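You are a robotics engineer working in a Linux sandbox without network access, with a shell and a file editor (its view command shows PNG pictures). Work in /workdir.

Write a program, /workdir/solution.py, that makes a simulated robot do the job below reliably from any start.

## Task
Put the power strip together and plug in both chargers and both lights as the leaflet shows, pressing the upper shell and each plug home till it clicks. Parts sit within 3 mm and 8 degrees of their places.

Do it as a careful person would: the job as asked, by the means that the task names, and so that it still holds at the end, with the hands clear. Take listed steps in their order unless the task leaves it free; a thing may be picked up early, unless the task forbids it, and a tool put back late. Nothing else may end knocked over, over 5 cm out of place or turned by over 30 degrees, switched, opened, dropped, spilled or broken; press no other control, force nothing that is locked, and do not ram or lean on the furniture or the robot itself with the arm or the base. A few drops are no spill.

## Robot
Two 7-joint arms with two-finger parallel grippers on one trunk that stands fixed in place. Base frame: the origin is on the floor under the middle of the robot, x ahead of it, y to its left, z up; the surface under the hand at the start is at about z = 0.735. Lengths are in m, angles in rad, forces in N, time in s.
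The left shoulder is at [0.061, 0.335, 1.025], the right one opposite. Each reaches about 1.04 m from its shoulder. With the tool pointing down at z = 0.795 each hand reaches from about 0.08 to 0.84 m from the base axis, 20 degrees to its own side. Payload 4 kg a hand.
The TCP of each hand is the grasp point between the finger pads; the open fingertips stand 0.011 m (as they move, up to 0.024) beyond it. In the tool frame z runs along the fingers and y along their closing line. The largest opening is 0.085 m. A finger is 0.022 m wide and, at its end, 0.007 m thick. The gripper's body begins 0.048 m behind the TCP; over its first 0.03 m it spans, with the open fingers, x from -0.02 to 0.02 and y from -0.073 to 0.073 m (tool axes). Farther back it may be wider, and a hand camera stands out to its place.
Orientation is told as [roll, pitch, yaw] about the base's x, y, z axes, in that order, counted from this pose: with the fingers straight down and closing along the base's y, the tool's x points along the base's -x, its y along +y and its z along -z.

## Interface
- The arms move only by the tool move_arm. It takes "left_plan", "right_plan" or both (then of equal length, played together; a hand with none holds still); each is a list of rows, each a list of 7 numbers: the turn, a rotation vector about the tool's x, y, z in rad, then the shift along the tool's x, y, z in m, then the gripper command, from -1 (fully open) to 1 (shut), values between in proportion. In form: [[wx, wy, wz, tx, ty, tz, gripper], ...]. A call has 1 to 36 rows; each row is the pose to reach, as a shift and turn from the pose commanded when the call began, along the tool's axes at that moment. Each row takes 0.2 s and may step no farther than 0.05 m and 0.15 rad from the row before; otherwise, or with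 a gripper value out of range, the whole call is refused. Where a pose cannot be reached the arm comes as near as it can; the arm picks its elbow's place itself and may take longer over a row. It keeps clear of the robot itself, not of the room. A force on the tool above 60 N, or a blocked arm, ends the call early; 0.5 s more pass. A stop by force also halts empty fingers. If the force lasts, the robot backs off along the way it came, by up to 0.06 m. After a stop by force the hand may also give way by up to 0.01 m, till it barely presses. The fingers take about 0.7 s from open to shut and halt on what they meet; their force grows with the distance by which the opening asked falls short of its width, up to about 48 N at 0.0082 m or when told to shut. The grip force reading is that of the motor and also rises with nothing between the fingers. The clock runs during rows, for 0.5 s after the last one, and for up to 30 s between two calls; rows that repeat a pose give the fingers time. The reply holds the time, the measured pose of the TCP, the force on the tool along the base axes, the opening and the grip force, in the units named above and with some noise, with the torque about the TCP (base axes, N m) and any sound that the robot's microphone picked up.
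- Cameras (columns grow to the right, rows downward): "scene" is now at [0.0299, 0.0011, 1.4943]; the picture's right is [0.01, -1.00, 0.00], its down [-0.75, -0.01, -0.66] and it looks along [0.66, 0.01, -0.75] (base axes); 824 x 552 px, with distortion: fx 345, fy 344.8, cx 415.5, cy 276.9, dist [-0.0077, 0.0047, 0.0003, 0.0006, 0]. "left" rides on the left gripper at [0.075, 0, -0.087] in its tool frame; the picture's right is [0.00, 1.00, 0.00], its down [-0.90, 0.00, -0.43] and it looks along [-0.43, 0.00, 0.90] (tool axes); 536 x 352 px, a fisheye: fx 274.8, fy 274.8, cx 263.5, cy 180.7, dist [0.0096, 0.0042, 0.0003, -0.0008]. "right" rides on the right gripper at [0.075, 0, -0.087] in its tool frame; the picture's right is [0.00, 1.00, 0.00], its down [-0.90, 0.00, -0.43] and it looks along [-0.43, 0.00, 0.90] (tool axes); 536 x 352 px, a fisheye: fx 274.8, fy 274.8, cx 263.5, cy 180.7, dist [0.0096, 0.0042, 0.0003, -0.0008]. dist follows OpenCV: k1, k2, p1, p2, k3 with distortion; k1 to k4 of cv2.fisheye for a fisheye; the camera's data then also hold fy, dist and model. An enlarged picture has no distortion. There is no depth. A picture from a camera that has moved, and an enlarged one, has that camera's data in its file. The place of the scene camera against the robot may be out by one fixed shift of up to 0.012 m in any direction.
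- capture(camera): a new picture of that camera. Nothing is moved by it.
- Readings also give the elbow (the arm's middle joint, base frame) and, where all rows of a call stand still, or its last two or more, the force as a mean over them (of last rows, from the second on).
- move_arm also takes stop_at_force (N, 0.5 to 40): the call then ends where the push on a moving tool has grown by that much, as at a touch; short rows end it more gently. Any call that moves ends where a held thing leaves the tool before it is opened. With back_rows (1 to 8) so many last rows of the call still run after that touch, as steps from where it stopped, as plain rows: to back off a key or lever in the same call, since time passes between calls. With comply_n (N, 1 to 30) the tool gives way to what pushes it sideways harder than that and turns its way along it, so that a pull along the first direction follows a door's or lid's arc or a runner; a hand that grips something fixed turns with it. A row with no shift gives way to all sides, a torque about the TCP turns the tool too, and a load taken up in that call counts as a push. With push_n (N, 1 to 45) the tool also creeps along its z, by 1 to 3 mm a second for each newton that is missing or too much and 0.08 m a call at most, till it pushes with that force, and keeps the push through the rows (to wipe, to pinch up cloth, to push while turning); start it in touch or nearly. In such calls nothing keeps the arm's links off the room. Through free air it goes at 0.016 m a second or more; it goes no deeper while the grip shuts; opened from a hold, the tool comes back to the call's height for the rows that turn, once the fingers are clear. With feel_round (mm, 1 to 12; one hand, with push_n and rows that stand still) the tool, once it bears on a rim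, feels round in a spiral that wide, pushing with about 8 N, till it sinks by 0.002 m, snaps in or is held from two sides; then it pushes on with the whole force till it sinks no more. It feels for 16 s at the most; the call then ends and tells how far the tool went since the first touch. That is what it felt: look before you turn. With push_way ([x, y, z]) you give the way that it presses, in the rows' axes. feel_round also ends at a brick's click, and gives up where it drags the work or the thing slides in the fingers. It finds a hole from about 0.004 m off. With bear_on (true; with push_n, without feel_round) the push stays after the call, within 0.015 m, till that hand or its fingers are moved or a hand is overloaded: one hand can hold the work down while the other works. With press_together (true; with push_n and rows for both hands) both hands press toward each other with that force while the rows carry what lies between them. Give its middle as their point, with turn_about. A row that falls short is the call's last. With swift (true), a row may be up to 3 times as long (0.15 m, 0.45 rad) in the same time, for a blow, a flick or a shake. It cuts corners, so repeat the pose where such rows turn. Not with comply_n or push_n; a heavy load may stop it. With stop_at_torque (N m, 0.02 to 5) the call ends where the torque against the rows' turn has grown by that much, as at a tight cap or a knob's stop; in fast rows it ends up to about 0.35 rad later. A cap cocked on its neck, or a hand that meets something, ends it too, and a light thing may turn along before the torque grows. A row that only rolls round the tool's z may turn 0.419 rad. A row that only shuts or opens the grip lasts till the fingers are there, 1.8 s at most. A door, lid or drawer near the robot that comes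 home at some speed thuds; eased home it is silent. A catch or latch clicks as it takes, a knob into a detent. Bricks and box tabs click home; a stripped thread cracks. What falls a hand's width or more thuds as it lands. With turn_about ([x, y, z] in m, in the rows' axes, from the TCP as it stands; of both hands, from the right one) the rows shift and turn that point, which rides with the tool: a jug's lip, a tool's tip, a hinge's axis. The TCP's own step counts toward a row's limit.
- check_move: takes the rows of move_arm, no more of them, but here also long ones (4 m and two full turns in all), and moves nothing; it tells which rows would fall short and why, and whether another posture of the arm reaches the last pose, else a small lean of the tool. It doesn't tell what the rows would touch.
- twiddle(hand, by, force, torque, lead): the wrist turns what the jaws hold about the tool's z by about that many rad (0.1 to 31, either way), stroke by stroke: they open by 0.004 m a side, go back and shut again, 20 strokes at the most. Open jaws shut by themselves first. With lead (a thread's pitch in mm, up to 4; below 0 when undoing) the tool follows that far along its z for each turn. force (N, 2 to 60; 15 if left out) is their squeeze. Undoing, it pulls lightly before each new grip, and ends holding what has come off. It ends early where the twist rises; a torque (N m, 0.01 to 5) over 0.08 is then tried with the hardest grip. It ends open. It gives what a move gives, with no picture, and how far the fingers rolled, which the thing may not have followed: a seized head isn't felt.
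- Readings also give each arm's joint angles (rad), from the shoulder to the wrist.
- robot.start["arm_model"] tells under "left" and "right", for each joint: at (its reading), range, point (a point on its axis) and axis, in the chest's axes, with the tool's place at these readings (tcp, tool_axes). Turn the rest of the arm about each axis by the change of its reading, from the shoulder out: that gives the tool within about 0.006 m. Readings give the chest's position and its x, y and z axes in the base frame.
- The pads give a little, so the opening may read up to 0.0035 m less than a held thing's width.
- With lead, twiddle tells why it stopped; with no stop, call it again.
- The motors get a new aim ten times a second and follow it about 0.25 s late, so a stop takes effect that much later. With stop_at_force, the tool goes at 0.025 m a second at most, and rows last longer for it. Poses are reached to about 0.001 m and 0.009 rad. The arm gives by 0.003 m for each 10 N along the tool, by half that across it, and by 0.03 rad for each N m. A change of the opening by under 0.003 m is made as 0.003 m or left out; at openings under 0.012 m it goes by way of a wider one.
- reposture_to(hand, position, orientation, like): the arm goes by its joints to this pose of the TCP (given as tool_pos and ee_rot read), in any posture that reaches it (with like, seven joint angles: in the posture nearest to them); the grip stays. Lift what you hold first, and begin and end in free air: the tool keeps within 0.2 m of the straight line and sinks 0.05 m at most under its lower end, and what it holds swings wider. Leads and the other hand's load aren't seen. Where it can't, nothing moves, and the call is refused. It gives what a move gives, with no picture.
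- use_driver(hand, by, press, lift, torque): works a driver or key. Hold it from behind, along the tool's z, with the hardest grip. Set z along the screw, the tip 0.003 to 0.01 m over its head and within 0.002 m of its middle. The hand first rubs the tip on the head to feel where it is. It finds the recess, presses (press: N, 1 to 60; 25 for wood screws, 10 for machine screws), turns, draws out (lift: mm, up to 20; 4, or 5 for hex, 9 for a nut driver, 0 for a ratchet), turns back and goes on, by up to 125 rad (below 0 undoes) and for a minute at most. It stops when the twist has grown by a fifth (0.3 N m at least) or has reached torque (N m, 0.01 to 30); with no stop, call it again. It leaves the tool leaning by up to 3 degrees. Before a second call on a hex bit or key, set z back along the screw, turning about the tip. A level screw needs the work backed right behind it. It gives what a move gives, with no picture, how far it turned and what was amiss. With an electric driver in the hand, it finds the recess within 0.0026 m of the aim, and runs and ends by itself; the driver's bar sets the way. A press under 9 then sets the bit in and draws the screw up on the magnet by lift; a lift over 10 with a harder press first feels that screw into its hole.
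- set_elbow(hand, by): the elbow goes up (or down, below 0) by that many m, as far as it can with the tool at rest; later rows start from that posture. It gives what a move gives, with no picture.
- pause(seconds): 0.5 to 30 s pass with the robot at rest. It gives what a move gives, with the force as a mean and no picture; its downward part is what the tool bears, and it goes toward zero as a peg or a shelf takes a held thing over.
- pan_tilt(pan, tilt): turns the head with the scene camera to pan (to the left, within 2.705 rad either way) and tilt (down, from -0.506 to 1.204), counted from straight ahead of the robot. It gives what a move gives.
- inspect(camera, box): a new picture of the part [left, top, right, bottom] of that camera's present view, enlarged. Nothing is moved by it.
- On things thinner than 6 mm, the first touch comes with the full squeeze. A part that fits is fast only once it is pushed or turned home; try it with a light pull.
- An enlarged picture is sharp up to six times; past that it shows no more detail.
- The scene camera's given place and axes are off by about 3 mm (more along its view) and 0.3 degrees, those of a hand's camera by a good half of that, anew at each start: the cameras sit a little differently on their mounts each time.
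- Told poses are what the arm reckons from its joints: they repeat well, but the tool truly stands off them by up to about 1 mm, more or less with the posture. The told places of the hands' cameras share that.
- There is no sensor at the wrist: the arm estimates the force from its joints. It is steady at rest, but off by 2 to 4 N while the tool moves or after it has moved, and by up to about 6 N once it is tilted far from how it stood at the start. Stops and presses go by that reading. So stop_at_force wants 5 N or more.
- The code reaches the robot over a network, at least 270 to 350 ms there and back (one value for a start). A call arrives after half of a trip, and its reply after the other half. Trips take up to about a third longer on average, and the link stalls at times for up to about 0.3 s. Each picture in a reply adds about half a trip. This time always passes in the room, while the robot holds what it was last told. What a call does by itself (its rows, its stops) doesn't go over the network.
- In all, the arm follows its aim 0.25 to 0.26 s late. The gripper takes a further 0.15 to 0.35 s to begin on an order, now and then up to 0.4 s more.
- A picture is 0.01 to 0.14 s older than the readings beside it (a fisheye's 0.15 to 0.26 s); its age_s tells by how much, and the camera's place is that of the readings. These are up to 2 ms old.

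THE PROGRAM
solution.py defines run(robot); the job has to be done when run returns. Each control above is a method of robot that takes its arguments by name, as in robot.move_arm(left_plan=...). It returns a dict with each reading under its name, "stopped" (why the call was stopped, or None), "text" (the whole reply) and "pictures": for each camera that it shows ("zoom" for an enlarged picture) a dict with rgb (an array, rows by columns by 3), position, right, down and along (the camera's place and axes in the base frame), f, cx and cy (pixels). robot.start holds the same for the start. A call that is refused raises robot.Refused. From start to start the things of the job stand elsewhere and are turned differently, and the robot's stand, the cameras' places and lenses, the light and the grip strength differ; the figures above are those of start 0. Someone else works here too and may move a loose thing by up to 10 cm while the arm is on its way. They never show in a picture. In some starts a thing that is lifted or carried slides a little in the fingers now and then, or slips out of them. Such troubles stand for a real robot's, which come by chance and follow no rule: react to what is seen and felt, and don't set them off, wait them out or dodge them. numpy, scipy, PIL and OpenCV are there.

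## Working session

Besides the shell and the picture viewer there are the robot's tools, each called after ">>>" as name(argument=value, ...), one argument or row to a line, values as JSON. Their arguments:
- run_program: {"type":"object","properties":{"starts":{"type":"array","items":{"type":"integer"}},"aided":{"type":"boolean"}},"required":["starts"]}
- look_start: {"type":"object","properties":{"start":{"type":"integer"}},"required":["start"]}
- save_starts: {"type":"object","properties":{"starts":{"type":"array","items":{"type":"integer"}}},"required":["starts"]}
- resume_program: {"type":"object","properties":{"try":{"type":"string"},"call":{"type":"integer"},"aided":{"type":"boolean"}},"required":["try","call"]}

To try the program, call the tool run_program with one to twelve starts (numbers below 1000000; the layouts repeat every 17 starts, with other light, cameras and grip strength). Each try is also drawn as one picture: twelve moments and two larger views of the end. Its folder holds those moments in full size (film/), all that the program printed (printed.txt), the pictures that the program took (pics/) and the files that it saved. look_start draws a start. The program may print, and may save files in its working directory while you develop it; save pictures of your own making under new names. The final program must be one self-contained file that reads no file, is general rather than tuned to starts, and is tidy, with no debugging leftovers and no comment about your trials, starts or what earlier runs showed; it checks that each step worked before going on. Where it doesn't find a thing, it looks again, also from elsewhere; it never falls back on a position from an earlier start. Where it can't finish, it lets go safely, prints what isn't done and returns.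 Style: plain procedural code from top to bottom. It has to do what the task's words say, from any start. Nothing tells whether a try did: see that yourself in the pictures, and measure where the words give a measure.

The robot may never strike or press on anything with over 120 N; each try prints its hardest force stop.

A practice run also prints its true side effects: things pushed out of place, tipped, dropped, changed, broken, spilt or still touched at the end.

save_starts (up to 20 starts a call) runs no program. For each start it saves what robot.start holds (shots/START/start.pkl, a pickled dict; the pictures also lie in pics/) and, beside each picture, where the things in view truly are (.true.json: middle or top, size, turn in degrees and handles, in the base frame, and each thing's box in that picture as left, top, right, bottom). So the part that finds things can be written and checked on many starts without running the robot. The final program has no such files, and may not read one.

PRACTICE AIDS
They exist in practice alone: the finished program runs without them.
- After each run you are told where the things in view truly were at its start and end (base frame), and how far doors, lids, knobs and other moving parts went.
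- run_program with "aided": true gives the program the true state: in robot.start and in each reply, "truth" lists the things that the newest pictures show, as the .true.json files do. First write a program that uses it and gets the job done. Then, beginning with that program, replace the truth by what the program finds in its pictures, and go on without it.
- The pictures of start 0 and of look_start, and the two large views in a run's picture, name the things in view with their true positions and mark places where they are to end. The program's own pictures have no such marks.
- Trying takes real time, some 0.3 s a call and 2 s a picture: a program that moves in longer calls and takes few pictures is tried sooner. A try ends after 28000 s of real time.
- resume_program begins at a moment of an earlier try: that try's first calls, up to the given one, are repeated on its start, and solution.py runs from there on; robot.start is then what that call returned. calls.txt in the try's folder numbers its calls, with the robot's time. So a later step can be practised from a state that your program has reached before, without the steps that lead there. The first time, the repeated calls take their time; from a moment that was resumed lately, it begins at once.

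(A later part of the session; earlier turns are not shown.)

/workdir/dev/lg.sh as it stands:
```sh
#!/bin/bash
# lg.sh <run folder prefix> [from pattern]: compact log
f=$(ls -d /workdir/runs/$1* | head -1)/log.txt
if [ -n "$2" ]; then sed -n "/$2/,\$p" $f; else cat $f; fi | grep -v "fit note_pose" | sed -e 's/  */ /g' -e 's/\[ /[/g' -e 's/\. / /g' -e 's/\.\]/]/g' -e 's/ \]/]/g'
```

```bash
cd /workdir && dev/lg.sh 016 | grep -v "^ #" | cut -c1-200
```

```text
 repost left [-0.538, 0.166, -0.11, 1.833, 0.019, 1.145, 2.365] None
 repost right [-0.536, 0.166, -0.113, 1.833, 0.024, 1.145, 2.356] None
r worth -2.3 w36/50 tip [2 0 23] pick yaw -134 lean 45H r606 place yaw -270 lean 45L r566 True
r worth -2.3 w36/50 tip [2 0 23] pick yaw -314 lean 45L r606 place yaw -90 lean 45H r566 True
r worth -2.3 w36/50 tip [2 0 23] pick yaw -134 lean 40H r614 place yaw -270 lean 50L r562 True
r worth -2.4 w36/50 tip [0 0 20] pick yaw -134 lean 50H r601 place yaw -270 lean 40L r572 True
r worth -2.4 w36/50 tip [0 0 20] pick yaw -134 lean 55H r597 place yaw -270 lean 35L r579 True
r worth -2.4 w36/50 tip [2 0 23] pick yaw -134 lean 35H r625 place yaw -270 lean 55L r560 True
r worth -2.5 w36/50 tip [2 0 23] pick yaw -134 lean 30H r637 place yaw -270 lean 60L r559 True
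r worth -2.6 w36/50 tip [2 0 23] pick yaw -314 lean 40L r614 place yaw -90 lean 50H r562 True
r worth -2.8 w36/50 tip [-2 0 23] pick yaw -134 lean 60H r595 place yaw -270 lean 30L r588 True
r worth -3.0 w36/50 tip [2 0 23] pick yaw -314 lean 35L r625 place yaw -90 lean 55H r560 True
r worth -3.3 w36/50 tip [2 0 23] pick yaw -314 lean 30L r637 place yaw -90 lean 60H r559 True
r worth -3.7 w36/50 tip [-7 0 13] pick yaw -314 lean 50L r603 place yaw -90 lean 40H r570 True
r STAGE worth -1.3 w36/50 tip [2 0 23] pick yaw -134 lean 15H r682 place yaw -225 lean 15H r544 True
r STAGE worth -1.4 w36/50 tip [2 0 27] pick yaw -134 lean 10H r698 place yaw -225 lean 10H r554 True
r STAGE worth -1.4 w36/50 tip [2 0 23] pick yaw -134 lean 20H r666 place yaw -225 lean 20H r534 True
r STAGE worth -1.5 w36/50 tip [2 0 23] pick yaw -134 lean 15H r682 place yaw -180 lean 15H r493 True
r STAGE worth -1.5 w36/50 tip [2 0 27] pick yaw -134 lean 10H r698 place yaw -180 lean 10H r517 True
r STAGE worth -1.6 w36/50 tip [2 0 23] pick yaw -134 lean 15H r682 place yaw -90 lean 15H r567 True
r STAGE worth -1.6 w36/50 tip [2 0 23] pick yaw -134 lean 15H r682 place yaw -45 lean 15H r639 True
r STAGE worth -1.7 w36/50 tip [2 0 27] pick yaw -134 lean 10H r698 place yaw -45 lean 10H r624 True
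r STAGE worth -1.7 w36/50 tip [2 0 27] pick yaw -134 lean 10H r698 place yaw -90 lean 10H r571 True
r STAGE worth -1.7 w36/50 tip [2 0 23] pick yaw -134 lean 15H r682 place yaw -135 lean 15H r504 True
r STAGE worth -1.7 w36/50 tip [2 0 23] pick yaw -134 lean 20H r666 place yaw -90 lean 20H r565 True
r STAGE worth -1.7 w36/50 tip [2 0 23] pick yaw -134 lean 20H r666 place yaw -45 lean 20H r655 True
```

```bash
cd /workdir && ls && wc -l src/*.py dev/*.py && cat build.sh
```

```text
build.sh
dev
pics
resume.sh
runs
shots
solution.py
src
start0
   130 src/a_geom.py
   145 src/b_models.py
   220 src/c_fit.py
   148 src/d_arm.py
   249 src/e_find.py
   225 src/f_plan.py
    89 src/g_travel.py
   235 src/h_look.py
   262 src/i_steps.py
    89 dev/debug.py
    28 dev/dims.py
    62 dev/dv.py
    10 dev/mont.py
    15 dev/ov.py
    31 dev/pic.py
    42 dev/replay.py
     8 dev/sub.py
    44 dev/t_find.py
    36 dev/t_plan.py
    12 dev/t_state.py
    65 dev/xlib.py
  2145 total
#!/bin/bash
# build.sh [final | extra files...]
cd /workdir
if [ "$1" = final ]; then cat src/*.py > solution.py; else cat src/*.py dev/debug.py "$@" > solution.py; fi
python3 -c "import ast,sys; ast.parse(open('solution.py').read())" && python3 -m pyflakes solution.py 2>/dev/null | head
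```

```bash
cd /workdir && cat src/a_geom.py src/b_models.py
```

```text
import contextlib
import functools
import itertools
import re

import cv2
import numpy as np
from scipy.spatial.transform import Rotation

# ---------------------------------------------------------------------------
# Rigid frames. All lengths in this file are millimetres, all angles radians.
# ---------------------------------------------------------------------------

EX, EY, EZ = np.eye(3)
QUARTER = np.pi / 2


def frame(shift=(0, 0, 0), turn=(0, 0, 0)):
    pose = np.eye(4)
    pose[:3, :3] = cv2.Rodrigues(np.array(turn, float))[0]
    pose[:3, 3] = shift
    return pose


def axes_frame(origin, x, y, z):
    pose = np.eye(4)
    pose[:3] = np.array([x, y, z, origin], float).T
    return pose


def inv(pose):
    return axes_frame(-pose[:3, :3].T @ pose[:3, 3], *pose[:3, :3])


def apply(pose, points):
    return np.asarray(points, float) @ pose[:3, :3].T + pose[:3, 3]


def turn_of(pose):
    return Rotation.from_matrix(pose[:3, :3]).as_rotvec()


def moved(pose, shift=(0, 0, 0), turn=(0, 0, 0), about=None):
    """The pose turned about a point (its own origin by default) and shifted, in outer axes."""
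    about = pose[:3, 3] if about is None else np.asarray(about, float)
    return frame(about + shift, turn) @ frame(-about) @ pose


def raised(pose, height):
    return moved(pose, (0, 0, height))


def unit(vector):
    return vector / (np.linalg.norm(vector, axis=-1, keepdims=True) + 1e-12)


def wrap(angle):
    return (angle + np.pi) % (2 * np.pi) - np.pi


# ---------------------------------------------------------------------------
# Shapes: solids (boxes and cylinders, sharp or rounded) and lines drawn on them.
# ---------------------------------------------------------------------------

SIGNS = np.array(list(itertools.product((-1, 1), repeat=3)), float)
CREASE, BORDER, HOLE = range(3)


def block(x, y, z, colour=None, radius=0.0, round_section=False):
    """A solid; x and y are a width about zero or a span, z is a span. Without a colour it isn't looked for."""
    spans = np.array([(-s / 2, s / 2) if np.isscalar(s) else sorted(s) for s in (x, y, z)], float)
    middle, half = spans.mean(1), (spans[:, 1] - spans[:, 0]) / 2
    if round_section:
        around, up = np.meshgrid(np.linspace(0, 2 * np.pi, 40, endpoint=False), np.linspace(0, QUARTER, 7))
        out = half[0] - radius + radius * np.cos(up)
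        cap = np.stack([out * np.cos(around), out * np.sin(around), half[2] - radius + radius * np.sin(up)], -1)
        skin = np.vstack([cap.reshape(-1, 3), cap.reshape(-1, 3) * (1, 1, -1)])
    elif radius:
        around, up = np.meshgrid(np.linspace(0, QUARTER, 6), np.linspace(0, QUARTER, 6))
        ball = np.stack([np.cos(up) * np.cos(around), np.cos(up) * np.sin(around), np.sin(up)], -1).reshape(-1, 3)
        skin = (SIGNS[:, None] * (half - radius + radius * ball)).reshape(-1, 3)
    else:
        skin = SIGNS * half
    return dict(middle=middle, half=half, radius=radius, round=round_section, colour=colour, skin=skin + middle)


def rectangle(x, y, z, length, width):
    return np.array([(x + i * length / 2, y + j * width / 2, z) for i, j in ((-1, -1), (1, -1), (1, 1), (-1, 1))])


def circle(x, y, z, radius):
    return np.array([(x + radius * np.cos(a), y + radius * np.sin(a), z) for a in np.arange(20) * np.pi / 10])


def shape(solids, holes=(), even=True):
    """Holes are closed lines on top, each with the colour around it. An even shape looks the same end for end."""
    skin = np.vstack([solid["skin"] for solid in solids])
    return dict(solids=solids, holes=holes, even=even, skin=skin, middle=(skin.min(0) + skin.max(0)) / 2)


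def distance_to(body, pose, points):
    """Signed distance of points from a shape that stands at a pose."""
    local = apply(inv(pose), points)
    least = np.full(local.shape[:-1], np.inf)
    for solid in body["solids"]:
        over = np.abs(local - solid["middle"])
        half = solid["half"]
        if solid["round"]:
            over, half = np.stack([np.hypot(over[..., 0], over[..., 1]), over[..., 2]], -1), half[1:]
        over = over - half + solid["radius"]
        gap = np.linalg.norm(np.maximum(over, 0), axis=-1) + np.minimum(over.max(-1), 0) - solid["radius"]
        least = np.minimum(least, gap)
    return least


def hidden_by(body, pose, eye, points, owner=None, grow=-0.25):
    """Which points the shape hides from the eye; a point is never hidden by the solid that owns it."""
    back = inv(pose)
    eye = apply(back, eye)
    ray = apply(back, points) - eye
    ray[np.abs(ray) < 1e-9] = 1e-9
    hidden = np.zeros(len(points), bool)
    for index, solid in enumerate(body["solids"]):
        half = solid["half"] + grow - 0.1 * solid["radius"]
        a, b = (solid["middle"] - half - eye) / ray, (solid["middle"] + half - eye) / ray
        enter, leave = np.minimum(a, b).max(1), np.maximum(a, b).min(1)
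        hit = (enter < leave) & (enter < 1) & (leave > 0)
        hidden |= hit if owner is None else hit & (owner != index)
    return hidden


# ---------------------------------------------------------------------------
# The kit. In a part's own frame x runs along the strip, y across it and z up from its foot.
# The strip's frame lies on the board under the lower shell's middle, with x away from "MAINS IN".
# ---------------------------------------------------------------------------

TABLE_HEIGHT = 735.0
BOARD_THICKNESS = 9.0
SHELL_FLOOR = 4.0
STRIP_TOP = 33.6
SOCKETS = (-36.0, 12.0, 60.0)
WINDOWS = [(-104, 11.2, 15.2), (-77, 16.8, 31.1), *[(x, 35.2, 35.2) for x in SOCKETS], (108, 23.0, 31.2)]
PINS = [block(3.6, (y - 1.8, y + 1.8), (-15, 2), "steel", 1.79, True) for y in (-9.5, 9.5)]

JIG = shape(
    [block((i * 70.2, i * 109.8), (j * 27.7, j * 38.7), (4.49, 4.5), "wood") for i in (-1, 1) for j in (-1, 1)]
    + [block((i * 135.6, i * 146.6), 39.6, (4.49, 4.5), "wood") for i in (-1, 1)]
    + [block((x - 16, x + 16), (118, 162), (0, 16.8), "wood") for x in (200, 260, 320)]
    + [block((123, 147), (124, 156), (0, 13.8), "wood")]
    + [block((x - 7.5, x + 7.5), (y + j * 2, y + j * 7), (0, 5)) for x in (-70, 40) for y in (105, 165) for j in (-1, 1)]
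    + [block(265, 49, (0, 12)), block(270, 54, (0, 3))])
TABLE_TOP = shape([block(1100, (-120, 260), (-100, 100))])
BOARD = shape([block(740, (-90, 210), (-BOARD_THICKNESS, 0))])
LEAFLET = shape([block(421, (0, 299), (-3, 0), "grey"), block(421, (10, 299), (-20, -3))])
LEAFLET_PLACE = frame((0, 241, -8), (np.pi / 3, 0, 0))


def charger(colour):
    return shape([block(24, 36, (0, 40), colour, 4.0), *PINS], [(rectangle(0, 0, 40, 5, 11.5), colour)])


def grip_face(axis, width, first, second, least_area=45, yaw=0.0, worth=0.0):
    """Two faces that the jaws can take: the axis between them and their spans along the other axes."""
    spans = [(-s / 2, s / 2) if np.isscalar(s) else s for s in (first, second)]
    spans.insert(axis % 3, (-width / 2, width / 2) if np.isscalar(width) else width)
    low, high = np.array(spans, float).T
    return dict(axis=axis, low=low, high=high, least_area=least_area, axes=frame(turn=(0, 0, yaw)), worth=worth)


def module_faces(length):
    return [grip_face(1, 40, length, (2, 25.5)), grip_face(0, length, 40, (2, 25.5))]


def pin_face(height):
    """A plug's top and the tips of its pins; the pad has to cover both pins."""
    return grip_face(2, (-15, height), 7, 20, least_area=133, worth=-1.0)


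CHARGER_FACES = [grip_face(1, 36, 17, (3.5, 36.5)), grip_face(0, 24, 29, (3.5, 36.5)), grip_face(2, (0, 40), 17, 29),
                 pin_face(40)]

# For each kind of part: its shape, the colour that gives it away, the faces to grip, how far it must
# rise to be clear of its seat, and whether it may go in turned by half a turn.
KINDS = {
    "contact bar": dict(
        body=shape([block(147, 2.85, (0.5, 13.5), "brass")]), colour="brass", depth=10, drop=4.5, reversible=False,
        faces=[grip_face(1, 3, 147, (0, 13.5)), grip_face(2, (0, 13.5), 147, 3)]),
    "overload breaker": dict(
        body=shape([block(14, 40, (1.3, 25.5), "yellow"), block(10, 14, (25.5, 28), "grey"),
                    block(5, 5, (28, 32.8), "yellow", 0.6, True)]),
        colour="yellow", depth=10, reversible=False, faces=module_faces(14)),
    "rocker module": dict(
        body=shape([block(22, 40, (1.3, 25.5), "grey"), block(16, 30, (25.5, 29.5)),
                    block(12, 24, (30, 30.01), "red"), block(10, 16, (30, 33.5))]),
        colour="red", depth=10, reversible=False, faces=module_faces(22)),
    "charging module": dict(
        body=shape([block(30, 40, (1.3, 25.5), "teal"), block(21, 29, (25.5, 29.6), "teal")],
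                   [(rectangle(0, 0, 29.4, 5, 12.8), "teal")]),
        colour="teal", depth=10, reversible=False, faces=module_faces(30)),
    "socket insert": dict(
        body=shape([block(40, 40, (15.7, 25.5), "grey"), block(40, (14.4, 20), (1.3, 15.7), "grey"),
                    block(40, (-20, -14.4), (1.3, 15.7), "grey"), block(33.4, 33.4, (25.5, 29.6), "grey")],
                   [(circle(0, y, 29.4, 2.7), "grey") for y in (-9.5, 9.5)]),
        colour="grey", depth=14, reversible=True,
        faces=[grip_face(1, 40, 40, (2, 25.5)), grip_face(0, 40, 40, (15.7, 25.5)), grip_face(2, (0, 29.6), 33, 33)]),
    "upper shell": dict(
        body=shape([block(270, 54, (0, 29.5), "grey")],
                   [(rectangle(x, 0, 29.5, length, width), "grey") for x, length, width in WINDOWS], even=False),
        colour="grey", depth=34, clicks=8, aside=-50, straddle=38, reversible=False, faces=[grip_face(1, 54, 270, (0, 29.5))]),
    "green charger": dict(body=charger("green"), colour="green", depth=15, clicks=12.5, reversible=True, faces=CHARGER_FACES),
    "pink charger": dict(body=charger("pink"), colour="pink", depth=15, clicks=12.5, reversible=True, faces=CHARGER_FACES),
    "night light": dict(
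        body=shape([block(30, 36, (0, 18), "grey", 4.0), block(28, 28, (10, 44), "orange", 8.0, True), *PINS]),
        colour="orange", depth=15, clicks=12.5, reversible=True,
        faces=[grip_face(1, 36, 23, (3.5, 14.5)), grip_face(0, 30, 29, (3.5, 14.5)), pin_face(44)]
        + [grip_face(0, 28, 7, (19, 36), 90, np.radians(yaw), -1.5) for yaw in (-70, -18, 18, 70)]),
    "stick lamp": dict(
        body=shape([block(12, 20, (0, 16), "purple", 2.0), block(10, 18, (13, 50), "grey", 3.0),
                    block(4.4, 12, (-11, 0))]),
        colour="purple", depth=11, clicks=9, reversible=False,
        faces=[grip_face(0, 10, 13, (24, 47.5)), grip_face(1, 18, 5, (24, 47.5)), grip_face(1, 20, 9, (1.5, 14.5))]),
}

# The leaflet's steps, in order: each part and where its foot sits in the strip's frame.
STEPS = [("contact bar", (12, 9.5, SHELL_FLOOR)), ("contact bar", (12, -9.5, SHELL_FLOOR)),
         ("overload breaker", (-104, 0, SHELL_FLOOR)), ("rocker module", (-77, 0, SHELL_FLOOR)),
         ("charging module", (108, 0, SHELL_FLOOR)), *[("socket insert", (x, 0, SHELL_FLOOR)) for x in SOCKETS],
         ("upper shell", (0, 0, SHELL_FLOOR)),
         *[(kind, (x, 0, STRIP_TOP)) for kind, x in zip(("green charger", "pink charger", "night light"), SOCKETS)],
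         ("stick lamp", (108, 0, STRIP_TOP))]


# ---------------------------------------------------------------------------
# The hand, in the tool's frame.
# ---------------------------------------------------------------------------

def fingertip(opening):
    """How far the fingertips stand beyond the tool's point."""
    return 57.15 * np.sqrt(1 - (opening / 114.3 - 0.087) ** 2) - 32.3


def finger_solids(opening, spread=0.0):
    """Pads and links, with the room that they sweep when each opens by so much more."""
    tip, inner = fingertip(opening), opening / 2
    return [block(width, (side * (inner + near), side * (inner + far + spread)), (tip - high, tip - low))
            for width, near, far, low, high in ((22, 0, 7.2, 0, 38), (20, 5, 15, 17, 32), (28, 0, 24, 30, 44),
                                                (40, -2, 33, 40, 66)) for side in (-1, 1)]


HAND_BODY = [block(40, 146, (-100, -52)), block(90, 90, (-310, -78), None, 15.0, True),
             block((58, 106), 32, (-124, -78)), block((40, 88), 96, (-168, -122)), block((-64, -35), 56, (-130, -80))]


def surface_points(solids, spacings):
    clouds = []
    for solid, spacing in zip(solids, spacings):
        steps = [np.linspace(-1, 1, int(np.ceil(2 * half / spacing)) + 1) for half in solid["half"]]
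        grid = np.stack(np.meshgrid(*steps), -1).reshape(-1, 3)
        grid = grid[np.abs(grid).max(1) > 0.999]
        if solid["round"]:
            grid[:, :2] /= np.maximum(np.linalg.norm(grid[:, :2], axis=1), 1)[:, None]
        clouds.append(solid["middle"] + grid * solid["half"])
    return np.vstack(clouds)


HAND_BODY_POINTS = surface_points(HAND_BODY, (20, 30, 16, 24, 16))


def hand_cover(opening):
    """What of the hand can hide things from its own camera."""
    tip, inner = fingertip(opening) - 4, opening / 2
    parts = ((21, inner + 1.2, inner + 7.5, tip - 36, tip), (20, inner + 5, inner + 15, tip - 30, tip - 14),
             (26, inner + 1.5, inner + 22, tip - 42, tip - 27), (34, inner / 2 + 7, inner + 33, -52, tip - 42))
    return shape([block(width, (side * near, side * far), (low, high))
                  for width, near, far, low, high in parts for side in (-1, 1)] + [block(34, 146, (-100, -54))])
```

```bash
cd /workdir && cat src/c_fit.py src/d_arm.py
```

```text
# ---------------------------------------------------------------------------
# Colours and pictures.
# ---------------------------------------------------------------------------

# Each colour: a tolerance and a chain of points in the plane of log(red / green) and log(blue / green).
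PALETTE = {
    "blue": (0.05, [(-0.32, 0.33), (-0.22, 0.28), (-0.15, 0.27)]),
    "grey": (0.05, [(-0.03, 0.18), (0.03, 0.08), (0.08, -0.02), (0.01, 0.0)]),
    "wood": (0.05, [(0.21, -0.17), (0.14, -0.22), (0.26, -0.29), (0.33, -0.38)]),
    "teal": (0.10, [(-1.25, 0.1), (-0.85, 0.14), (-0.5, 0.08)]),
    "green": (0.09, [(-0.33, -0.2), (-0.6, -0.2), (-0.65, -0.45), (-0.3, -0.4)]),
    "pink": (0.06, [(0.27, 0.12), (0.5, 0.19), (0.58, 0.24), (0.55, 0.08)]),
    "purple": (0.10, [(0.3, 0.45), (0.4, 0.58), (0.45, 0.75)]),
    "red": (0.15, [(0.9, -0.03), (1.3, -0.08), (1.7, -0.1)]),
    "yellow": (0.07, [(0.15, -0.6), (0.2, -0.9), (0.22, -1.35)]),
    "orange": (0.06, [(0.3, -0.58), (0.48, -0.85), (0.56, -1.05), (0.63, -0.7), (0.48, -0.36)]),
    "steel": (0.3, [(-0.1, 0.2), (0.3, -0.3)]),
    "brass": (0.12, [(-0.15, -0.1), (-0.05, -0.45), (0.2, -0.65), (0.3, -1.1), (0.6, -0.8)]),
}
COLOURS = list(PALETTE)
BOARD_COLOUR = np.array([0.77, 1.0, 1.365])
GLARE = 235.0
EDGE_STRENGTH = 4.0
CHANCE_SCORE = np.array([0.08, 0.2, 0.12])


def colour_table():
    grid = np.stack(np.meshgrid(*[np.arange(-200, 200) / 100] * 2, indexing="ij"), -1)
    layers = []
    for tolerance, chain in PALETTE.values():
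        least = np.inf
        for a, b in zip(np.array(chain[:-1]), np.array(chain[1:])):
            share = np.clip((grid - a) @ (b - a) / ((b - a) @ (b - a)), 0, 1)
            least = np.minimum(least, np.linalg.norm(grid - a - share[..., None] * (b - a), axis=-1))
        layers.append(1 / (1 + (least / (1.4 * tolerance)) ** 4))
    return np.array(layers, np.float32)


COLOUR_TABLE = colour_table()


def chroma(rgb):
    logs = np.log(rgb + 8)
    return logs[..., ::2] - logs[..., 1:2]


def likeness(rgb, colour):
    """From 0 to 1, how well pixels match a colour (a name, or numbers into COLOURS)."""
    cell = np.clip(np.rint(chroma(rgb) * 100) + 200, 0, 399).astype(int)
    return COLOUR_TABLE[COLOURS.index(colour) if isinstance(colour, str) else colour, cell[..., 0], cell[..., 1]]


def told_pose(picture):
    turn = Rotation.from_matrix(np.array([picture["right"], picture["down"], picture["along"]]).T).as_rotvec()
    return frame(1000 * np.array(picture["position"]), turn)


def make_view(picture, mount_error=np.eye(4), cast=(1, 1, 1)):
    """An enlarged picture, ready for fitting."""
    told = told_pose(picture)
    image = cv2.GaussianBlur(np.asarray(picture["rgb"], np.float32) / np.float32(cast), (0, 0), 0.9)
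    return dict(image=image, told=told, pose=told @ mount_error, f=picture["f"], hand=[],
                centre=np.array([picture["cx"], picture["cy"]]))


def project(view, points):
    """Pixels of points given in the camera's frame."""
    return points[..., :2] / np.maximum(points[..., 2:], 1.0) * view["f"] + view["centre"]


def in_picture(view, pixels, margin=4):
    return ((pixels >= margin) & (pixels < np.array(view["image"].shape[1::-1]) - 1 - margin)).all(-1)


# ---------------------------------------------------------------------------
# Fitting shapes to the edges in pictures.
# ---------------------------------------------------------------------------

def shape_lines(body, pose, view):
    """Rows of: start, end, a point on the material's side, colour, kind of edge and owning solid."""
    eye, rows = inv(pose)[:3, 3], []

    def add(starts, ends, inner, colour, kind, owner):
        rows.append(np.hstack([starts, ends, np.broadcast_to(inner, starts.shape),
                               np.tile((COLOURS.index(colour), kind, owner), (len(starts), 1))]))

    for index, solid in enumerate(body["solids"]):
        if not solid["colour"]:
            continue
        pixels = project(view, apply(pose, solid["skin"])).astype(np.float32)
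        rim = solid["skin"][cv2.convexHull(pixels, returnPoints=False)[:, 0]]
        add(rim, np.roll(rim, 1, 0), solid["middle"], solid["colour"],
            CREASE if solid["colour"] == "steel" else BORDER, index)
        if not solid["radius"] and not solid["round"]:
            facing = np.sign(eye - solid["middle"]) * (np.abs(eye - solid["middle"]) > 1.05 * solid["half"] + 4)
            for axis in np.eye(3):
                if np.count_nonzero(facing * (1 - axis)) == 2:
                    ends = solid["middle"] + solid["half"] * (facing * (1 - axis) + [[-1], [1]] * axis)
                    add(ends[:1], ends[1:], solid["middle"], solid["colour"], CREASE, index)
    for points, colour in body["holes"]:
        add(points, np.roll(points, 1, 0), 1.2 * points - 0.2 * points.mean(0), colour, HOLE, -1)
    return np.vstack(rows)


def outline(body, pose, view, covers=(), spacing=5):
    """Points along the shape's visible edges, with their pixels, outward normals, colours and kinds.

    The pose of the shape, and of the things that may cover it, is given in the camera's frame.
    """
    lines = shape_lines(body, pose, view)
    ends = project(view, apply(pose, lines[:, :6].reshape(-1, 2, 3)))
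    lengths = np.clip(np.linalg.norm(ends[:, 1] - ends[:, 0], axis=1), 1e-6, 3000)
    run = np.cumsum(lengths)
    marks = np.arange(spacing / 2, run[-1], spacing)
    which = np.searchsorted(run, marks)
    lines, share = lines[which], (run[which] - marks) / lengths[which]
    points = lines[:, :3] + share[:, None] * (lines[:, 3:6] - lines[:, :3])
    seen = apply(pose, points)
    pixels = project(view, seen)
    normals = unit(ends[which, 1] - ends[which, 0])[:, ::-1] * (1, -1)
    normals *= np.sign(((pixels - project(view, apply(pose, lines[:, 6:9]))) * normals).sum(1))[:, None]
    colours, kinds, owners = lines[:, 9:].T.astype(int)
    keep = (seen[:, 2] > 20) & in_picture(view, pixels) & ~hidden_by(body, pose, np.zeros(3), seen, owners)
    for cover, cover_pose, grow in covers:
        keep &= ~hidden_by(cover, cover_pose, np.zeros(3), seen, grow=grow)
    for index, solid in enumerate(body["solids"]):
        if solid["colour"]:
            alike = (kinds == BORDER) & (owners != index) & (colours == COLOURS.index(solid["colour"]))
            if alike.any():
                kinds[alike & hidden_by(dict(solids=[solid]), pose, np.zeros(3), 3 * seen)] = CREASE
    scale = view["f"] / np.median(seen[keep, 2]) if keep.any() else 1.0
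    return dict(points=points[keep], pixels=pixels[keep], normals=normals[keep], colours=colours[keep],
                kinds=kinds[keep], scale=scale, view=view)


def rarity(normals):
    """Weights that let the few points on a long thing's ends count beside the many on its sides."""
    some = normals[::1 + len(normals) // 300]
    weights = np.maximum(((normals @ some.T) ** 4).mean(1, keepdims=True), 0.03) ** -0.7
    return weights / weights.mean()


def edges_near(marks, reach):
    """Offsets along the normals, and scores, of the likeliest edges within so many pixels of an outline."""
    steps = np.arange(-reach - 4, reach + 5, dtype=np.float32)
    normals, profile = marks["normals"], 0
    for aside in (-2, 0, 2):
        grid = (marks["pixels"] + aside * normals[:, ::-1] * (1, -1))[:, None] + steps[:, None] * normals[:, None]
        profile = profile + cv2.remap(marks["view"]["image"], grid.astype(np.float32), None, cv2.INTER_LINEAR,
                                      borderMode=cv2.BORDER_REPLICATE) / 3
    level = 16 * np.sqrt(profile + 8)
    slope = np.linalg.norm(level[:, 4:-2] - level[:, 2:-4], axis=2)
    before, here, after = slope[:, :-2], slope[:, 1:-1], slope[:, 2:]
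    offsets = steps[4:-4] + 0.5 * (before - after) / np.minimum(before - 2 * here + after, -1e-6)
    scores = np.where((here >= before) & (here > after) & (here > EDGE_STRENGTH), here / (here + 3 * EDGE_STRENGTH), 0)
    alike = likeness(profile, marks["colours"][:, None])
    inside, outside = np.maximum(alike[:, :-8], alike[:, 2:-6]), np.minimum(alike[:, 8:], alike[:, 6:-2])
    darker = level[:, 1:-7].sum(2) > level[:, 7:-1].sum(2)
    kinds = marks["kinds"][:, None]
    scores = scores * (0.1 + 0.9 * inside) * np.select(
        [kinds == BORDER, kinds == CREASE], [1 - 0.6 * outside, 0.15 + 0.6 * outside], 0.2 + 0.8 * darker)
    best = np.argsort(-scores, axis=1)[:, :4]
    scores = np.take_along_axis(scores, best, 1)
    return np.where(scores > 0, np.take_along_axis(offsets, best, 1), 1e3), scores


def fit_edges(body, views, place, spread, covers=None, reaches=(4, 1.5, 0.8), spacing=5):
    """Finds the numbers x for which the shape, at place(x, view) in the camera's frame, lies on the edges.

    spread tells how far each number may be from zero beforehand. Returns x, the mean edge score along
    the visible outline, and the length of outline that the pictures bear out less the length they belie.
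    """
    spread = np.array(spread, float)
    x = np.zeros(len(spread))
    for reach in reaches:
        slopes, offsets, scores, scales, chances = [], [], [], [], []
        for view in views:
            marks = outline(body, place(x, view), view, covers(view) if covers else (), spacing)
            if len(marks["points"]) < 5:
                continue
            shifted = [project(view, apply(place(x + 1e-3 * step, view), marks["points"])) for step in np.eye(len(x))]
            slopes.append((((np.array(shifted) - marks["pixels"]) * marks["normals"]).sum(2) / 1e-3).T)
            found = edges_near(marks, int(max(3, reach * marks["scale"])))
            shares = rarity(marks["normals"])
            offsets.append(found[0])
            scores.append(shares * found[1])
            scales.append(np.full(shares.shape, marks["scale"]))
            chances.append(shares * CHANCE_SCORE[marks["kinds"], None])
        if not slopes:
            return x, 0.0, 0.0
        slopes, offsets, scores, scales, chances = map(np.vstack, (slopes, offsets, scores, scales, chances))
        step = search_step(slopes / scales, offsets / scales, scores, spread, x, reach) if reach > 1.9 else 0 * x
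        for width in (0.25, 0.2, 0.15, 0.15):
            misses = offsets - (slopes @ step)[:, None]
            weights = scores * np.exp(-0.5 * (misses / np.maximum(width * min(reach, 3) * scales, 1.0)) ** 2)
            choice = weights.argmax(1)[:, None]
            offset, weight = np.take_along_axis(offsets, choice, 1), np.take_along_axis(weights, choice, 1)
            trust = weight / (1.5 + 0.2 * scales) ** 2
            normal = slopes.T @ (slopes * trust) + np.diag(spread ** -2)
            step = np.linalg.solve(normal, (slopes.T @ (trust * offset))[:, 0] - x / spread ** 2)
        x = x + step
    return x, weight.mean(), ((weight - chances) * spacing / scales).sum()


def search_step(slopes, offsets, scores, spread, x, reach):
    """A random search for the step that brings most of the outline near good edges."""
    dice = np.random.default_rng(0)
    some = dice.permutation(len(slopes))[:250]
    slopes, offsets, scores = slopes[some], offsets[some], scores[some]
    scatter = np.linalg.inv(slopes.T @ slopes / len(slopes) / (0.35 * reach) ** 2 + np.diag(spread ** -2))
    root, kept = np.linalg.cholesky(scatter), np.zeros((1, len(x)))
    for count, size, width in ((600, 1.0, 0.2), (300, 0.4, 0.15), (300, 0.2, 0.1)):
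        steps = kept[dice.integers(len(kept), size=count)] + size * dice.normal(size=(count, len(x))) @ root.T
        steps = np.vstack([kept, steps])
        misses = (offsets - (steps @ slopes.T)[..., None]) / (width * reach)
        worth = (scores / (1 + misses ** 2)).max(2).mean(1) - 0.002 * (((x + steps) / spread) ** 2).sum(1)
        kept = steps[np.argsort(-worth)[:10]]
    return kept[0]


# ---------------------------------------------------------------------------
# Moving the arms and taking pictures.
# ---------------------------------------------------------------------------

HANDS = ("left", "right")
SIDE = {"left": 1, "right": -1}
OTHER = {"left": "right", "right": "left"}
FINGERS_DOWN = frame(turn=(0, np.pi, 0))
FULL_OPENING = 85.0
WRIST_LENGTH = 309.5
ARM_REACH = 731.0


class Trouble(Exception):
    """A step that didn't work as meant."""


def note_readings(world, reply):
    for hand in HANDS:
        arm = world[hand]
        if hand + "_tool_pos" in reply:
            turn = Rotation.from_euler("xyz", reply[hand + "_ee_rot"]).as_rotvec()
            arm["pose"] = frame(1000 * np.array(reply[hand + "_tool_pos"]), turn) @ FINGERS_DOWN
            arm["force"] = np.array(reply[hand + "_wrist_force"])
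            arm["width"] = 1000 * reply[hand + "_grip_width"]
    world["clicks"] += len(re.findall("heard:.*(click|snap)", reply["text"]))


def tool_pose(position, yaw, lean=(0, 0, 0)):
    """Fingers down, turned by yaw about the vertical, then leant by a level rotation vector."""
    return frame(position, lean) @ frame(turn=(0, 0, yaw)) @ FINGERS_DOWN


def wrist_turn(world, hand, pose):
    """How far the wrist is wound from its stop (0 to a full turn), and the distance from shoulder to wrist."""
    forearm = apply(pose, (0, 0, -WRIST_LENGTH)) - world[hand]["shoulder"]
    local = pose[:3, :3].T @ forearm
    return (SIDE[hand] * np.arctan2(-local[1], -local[0]) + 0.5) % (2 * np.pi) - 0.5, np.linalg.norm(forearm)


def pose_numbers(world, hand, pose):
    """Position, yaw and lean of a tool pose, with the yaw counted the way the wrist can wind."""
    axis = np.cross(-EZ, pose[:3, 2])
    lean = unit(axis) * np.arctan2(np.linalg.norm(axis), -pose[2, 2])
    upright = frame(turn=-lean) @ pose
    yaw = np.arctan2(-upright[1, 0], -upright[0, 0])
    wound = SIDE[hand] * wrist_turn(world, hand, pose)[0]
    return np.r_[pose[:3, 3], wound + wrap(yaw - wound), lean]


def poses_between(world, hand, start, end, step):
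    """Evenly spaced poses, at most a step apart; a radian of turn counts as 330 mm."""
    a, b = pose_numbers(world, hand, start), pose_numbers(world, hand, end)
    turn = np.abs(b - a)[3] + np.linalg.norm((b - a)[4:])
    count = max(1, int(np.ceil(max(np.linalg.norm((b - a)[:3]), 330 * turn) / step)))
    return [tool_pose(n[:3], n[3], n[4:]) for n in np.linspace(a, b, count + 1)[1:]]


def rows_for(start, poses, opening):
    steps = [inv(start) @ pose for pose in poses]
    grip = float(np.clip(1 - 2 * opening / FULL_OPENING, -1, 1))
    return [[*map(float, turn_of(step)), *map(float, step[:3, 3] / 1000), grip] for step in steps]


def lose_load(arm):
    thing, arm["load"] = arm["load"], None
    thing["pose"], thing["last"] = None, arm["pose"] @ inv(arm["grasp"])
    return thing


def follow(world, hand, poses, opening=None, touching=False, **options):
    """Takes the tool through the poses, one row each. Returns why it stopped, if it did.

    Rows count from the commanded pose, which the robot doesn't tell; it is tracked here as the aim.
    In free air the measured pose corrects the aim; while touching it doesn't, since the arm gives.
    """
    arm = world[hand]
    arm["opening"] = arm["opening"] if opening is None else opening
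    for first in range(0, len(poses), 36):
        part = poses[first:first + 36]
        reply = world["robot"].move_arm(**{hand + "_plan": rows_for(arm["aim"], part, arm["opening"])}, **options)
        note_readings(world, reply)
        gap, twist = off_by(arm["pose"], part[-1])
        if reply["stopped"] and not touching:
            arm["aim"] = arm["pose"]
        elif reply["stopped"]:
            way = unit(part[-1][:3, 3] - arm["aim"][:3, 3])
            arm["aim"] = moved(part[-1], way * (way @ (arm["pose"] - part[-1])[:3, 3]))
        elif touching:
            arm["aim"] = part[-1]
        else:
            share = 1.0 if gap > 2.5 or twist > 0.025 else 0.25
            miss = inv(part[-1]) @ arm["pose"]
            arm["aim"] = part[-1] @ frame(share * miss[:3, 3], share * turn_of(miss))
        if reply["stopped"] and "left the tool" in reply["stopped"] and arm["load"]:
            raise Trouble(f"the {lose_load(arm)['kind']} slipped out of the fingers")
        if reply["stopped"]:
            return reply["stopped"]
    return None


def move(world, hand, goal, step=46.0, opening=None, settle=0, **options):
    poses = poses_between(world, hand, world[hand]["aim"], goal, step)
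    return follow(world, hand, poses + [goal] * settle, opening, **options)


def off_by(pose, goal):
    return np.linalg.norm(pose[:3, 3] - goal[:3, 3]), np.linalg.norm(turn_of(inv(pose) @ goal))


def enlarge(world, camera, points, margin=0.0):
    """An enlarged picture of the part of a camera's view that holds the points."""
    lens = world[camera]["lens"]
    told = world[camera]["pose"] @ world[camera]["mount"]
    seen = apply(inv(told), points)
    seen = (seen[:, None] + margin * SIGNS[::2, [0, 1]] @ np.eye(3)[:2]).reshape(-1, 3)
    outward = np.hypot(seen[:, 0], seen[:, 1]) + 1e-9
    angle = np.arctan2(outward, seen[:, 2])
    radius = angle if lens["model"] == "fisheye" else np.tan(np.minimum(angle, 1.4))
    pixels = lens["f"] * seen[:, :2] * (radius / outward)[:, None] + (lens["cx"], lens["cy"])
    size = np.array(lens["size"])
    low = np.clip(pixels.min(0), 0, size - 40)
    high = np.clip(pixels.max(0), low + 40, size)
    reply = world["robot"].inspect(camera=camera, box=[int(n) for n in (*low, *high)])
    view = make_view(reply["pictures"]["zoom"], world[camera]["mount_error"], world[camera]["cast"])
    if camera in HANDS:
        view["hand"] = [(hand_cover(world[camera]["width"]), world[camera]["pose"])]
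    return view


def new_world(robot):
    start = robot.start
    things = [dict(kind=kind, goal=goal, pose=None, done=False, flat=False, measured=False, grips=[], missed=[],
                   stagings=0, tries=0) for kind, goal in STEPS]
    world = dict(robot=robot, clicks=0, strip=None, leaflet=None, ready=False, things=things)
    for camera in (*HANDS, "scene"):
        picture = start["pictures"][camera]
        lens = dict({key: picture[key] for key in ("model", "f", "cx", "cy")}, size=picture["rgb"].shape[1::-1])
        world[camera] = dict(lens=lens, pose=np.eye(4), mount_error=np.eye(4), cast=np.ones(3))
    note_readings(world, start)
    for camera in (*HANDS, "scene"):
        world[camera]["mount"] = inv(world[camera]["pose"]) @ told_pose(start["pictures"][camera])
    for hand in HANDS:
        shoulder = np.array(start["chest position"]) + start["arm_model"][hand]["point"][1] @ np.array(start["chest axes"])
        world[hand].update(shoulder=1000 * shoulder, opening=FULL_OPENING, aim=world[hand]["pose"], load=None)
    return world
```

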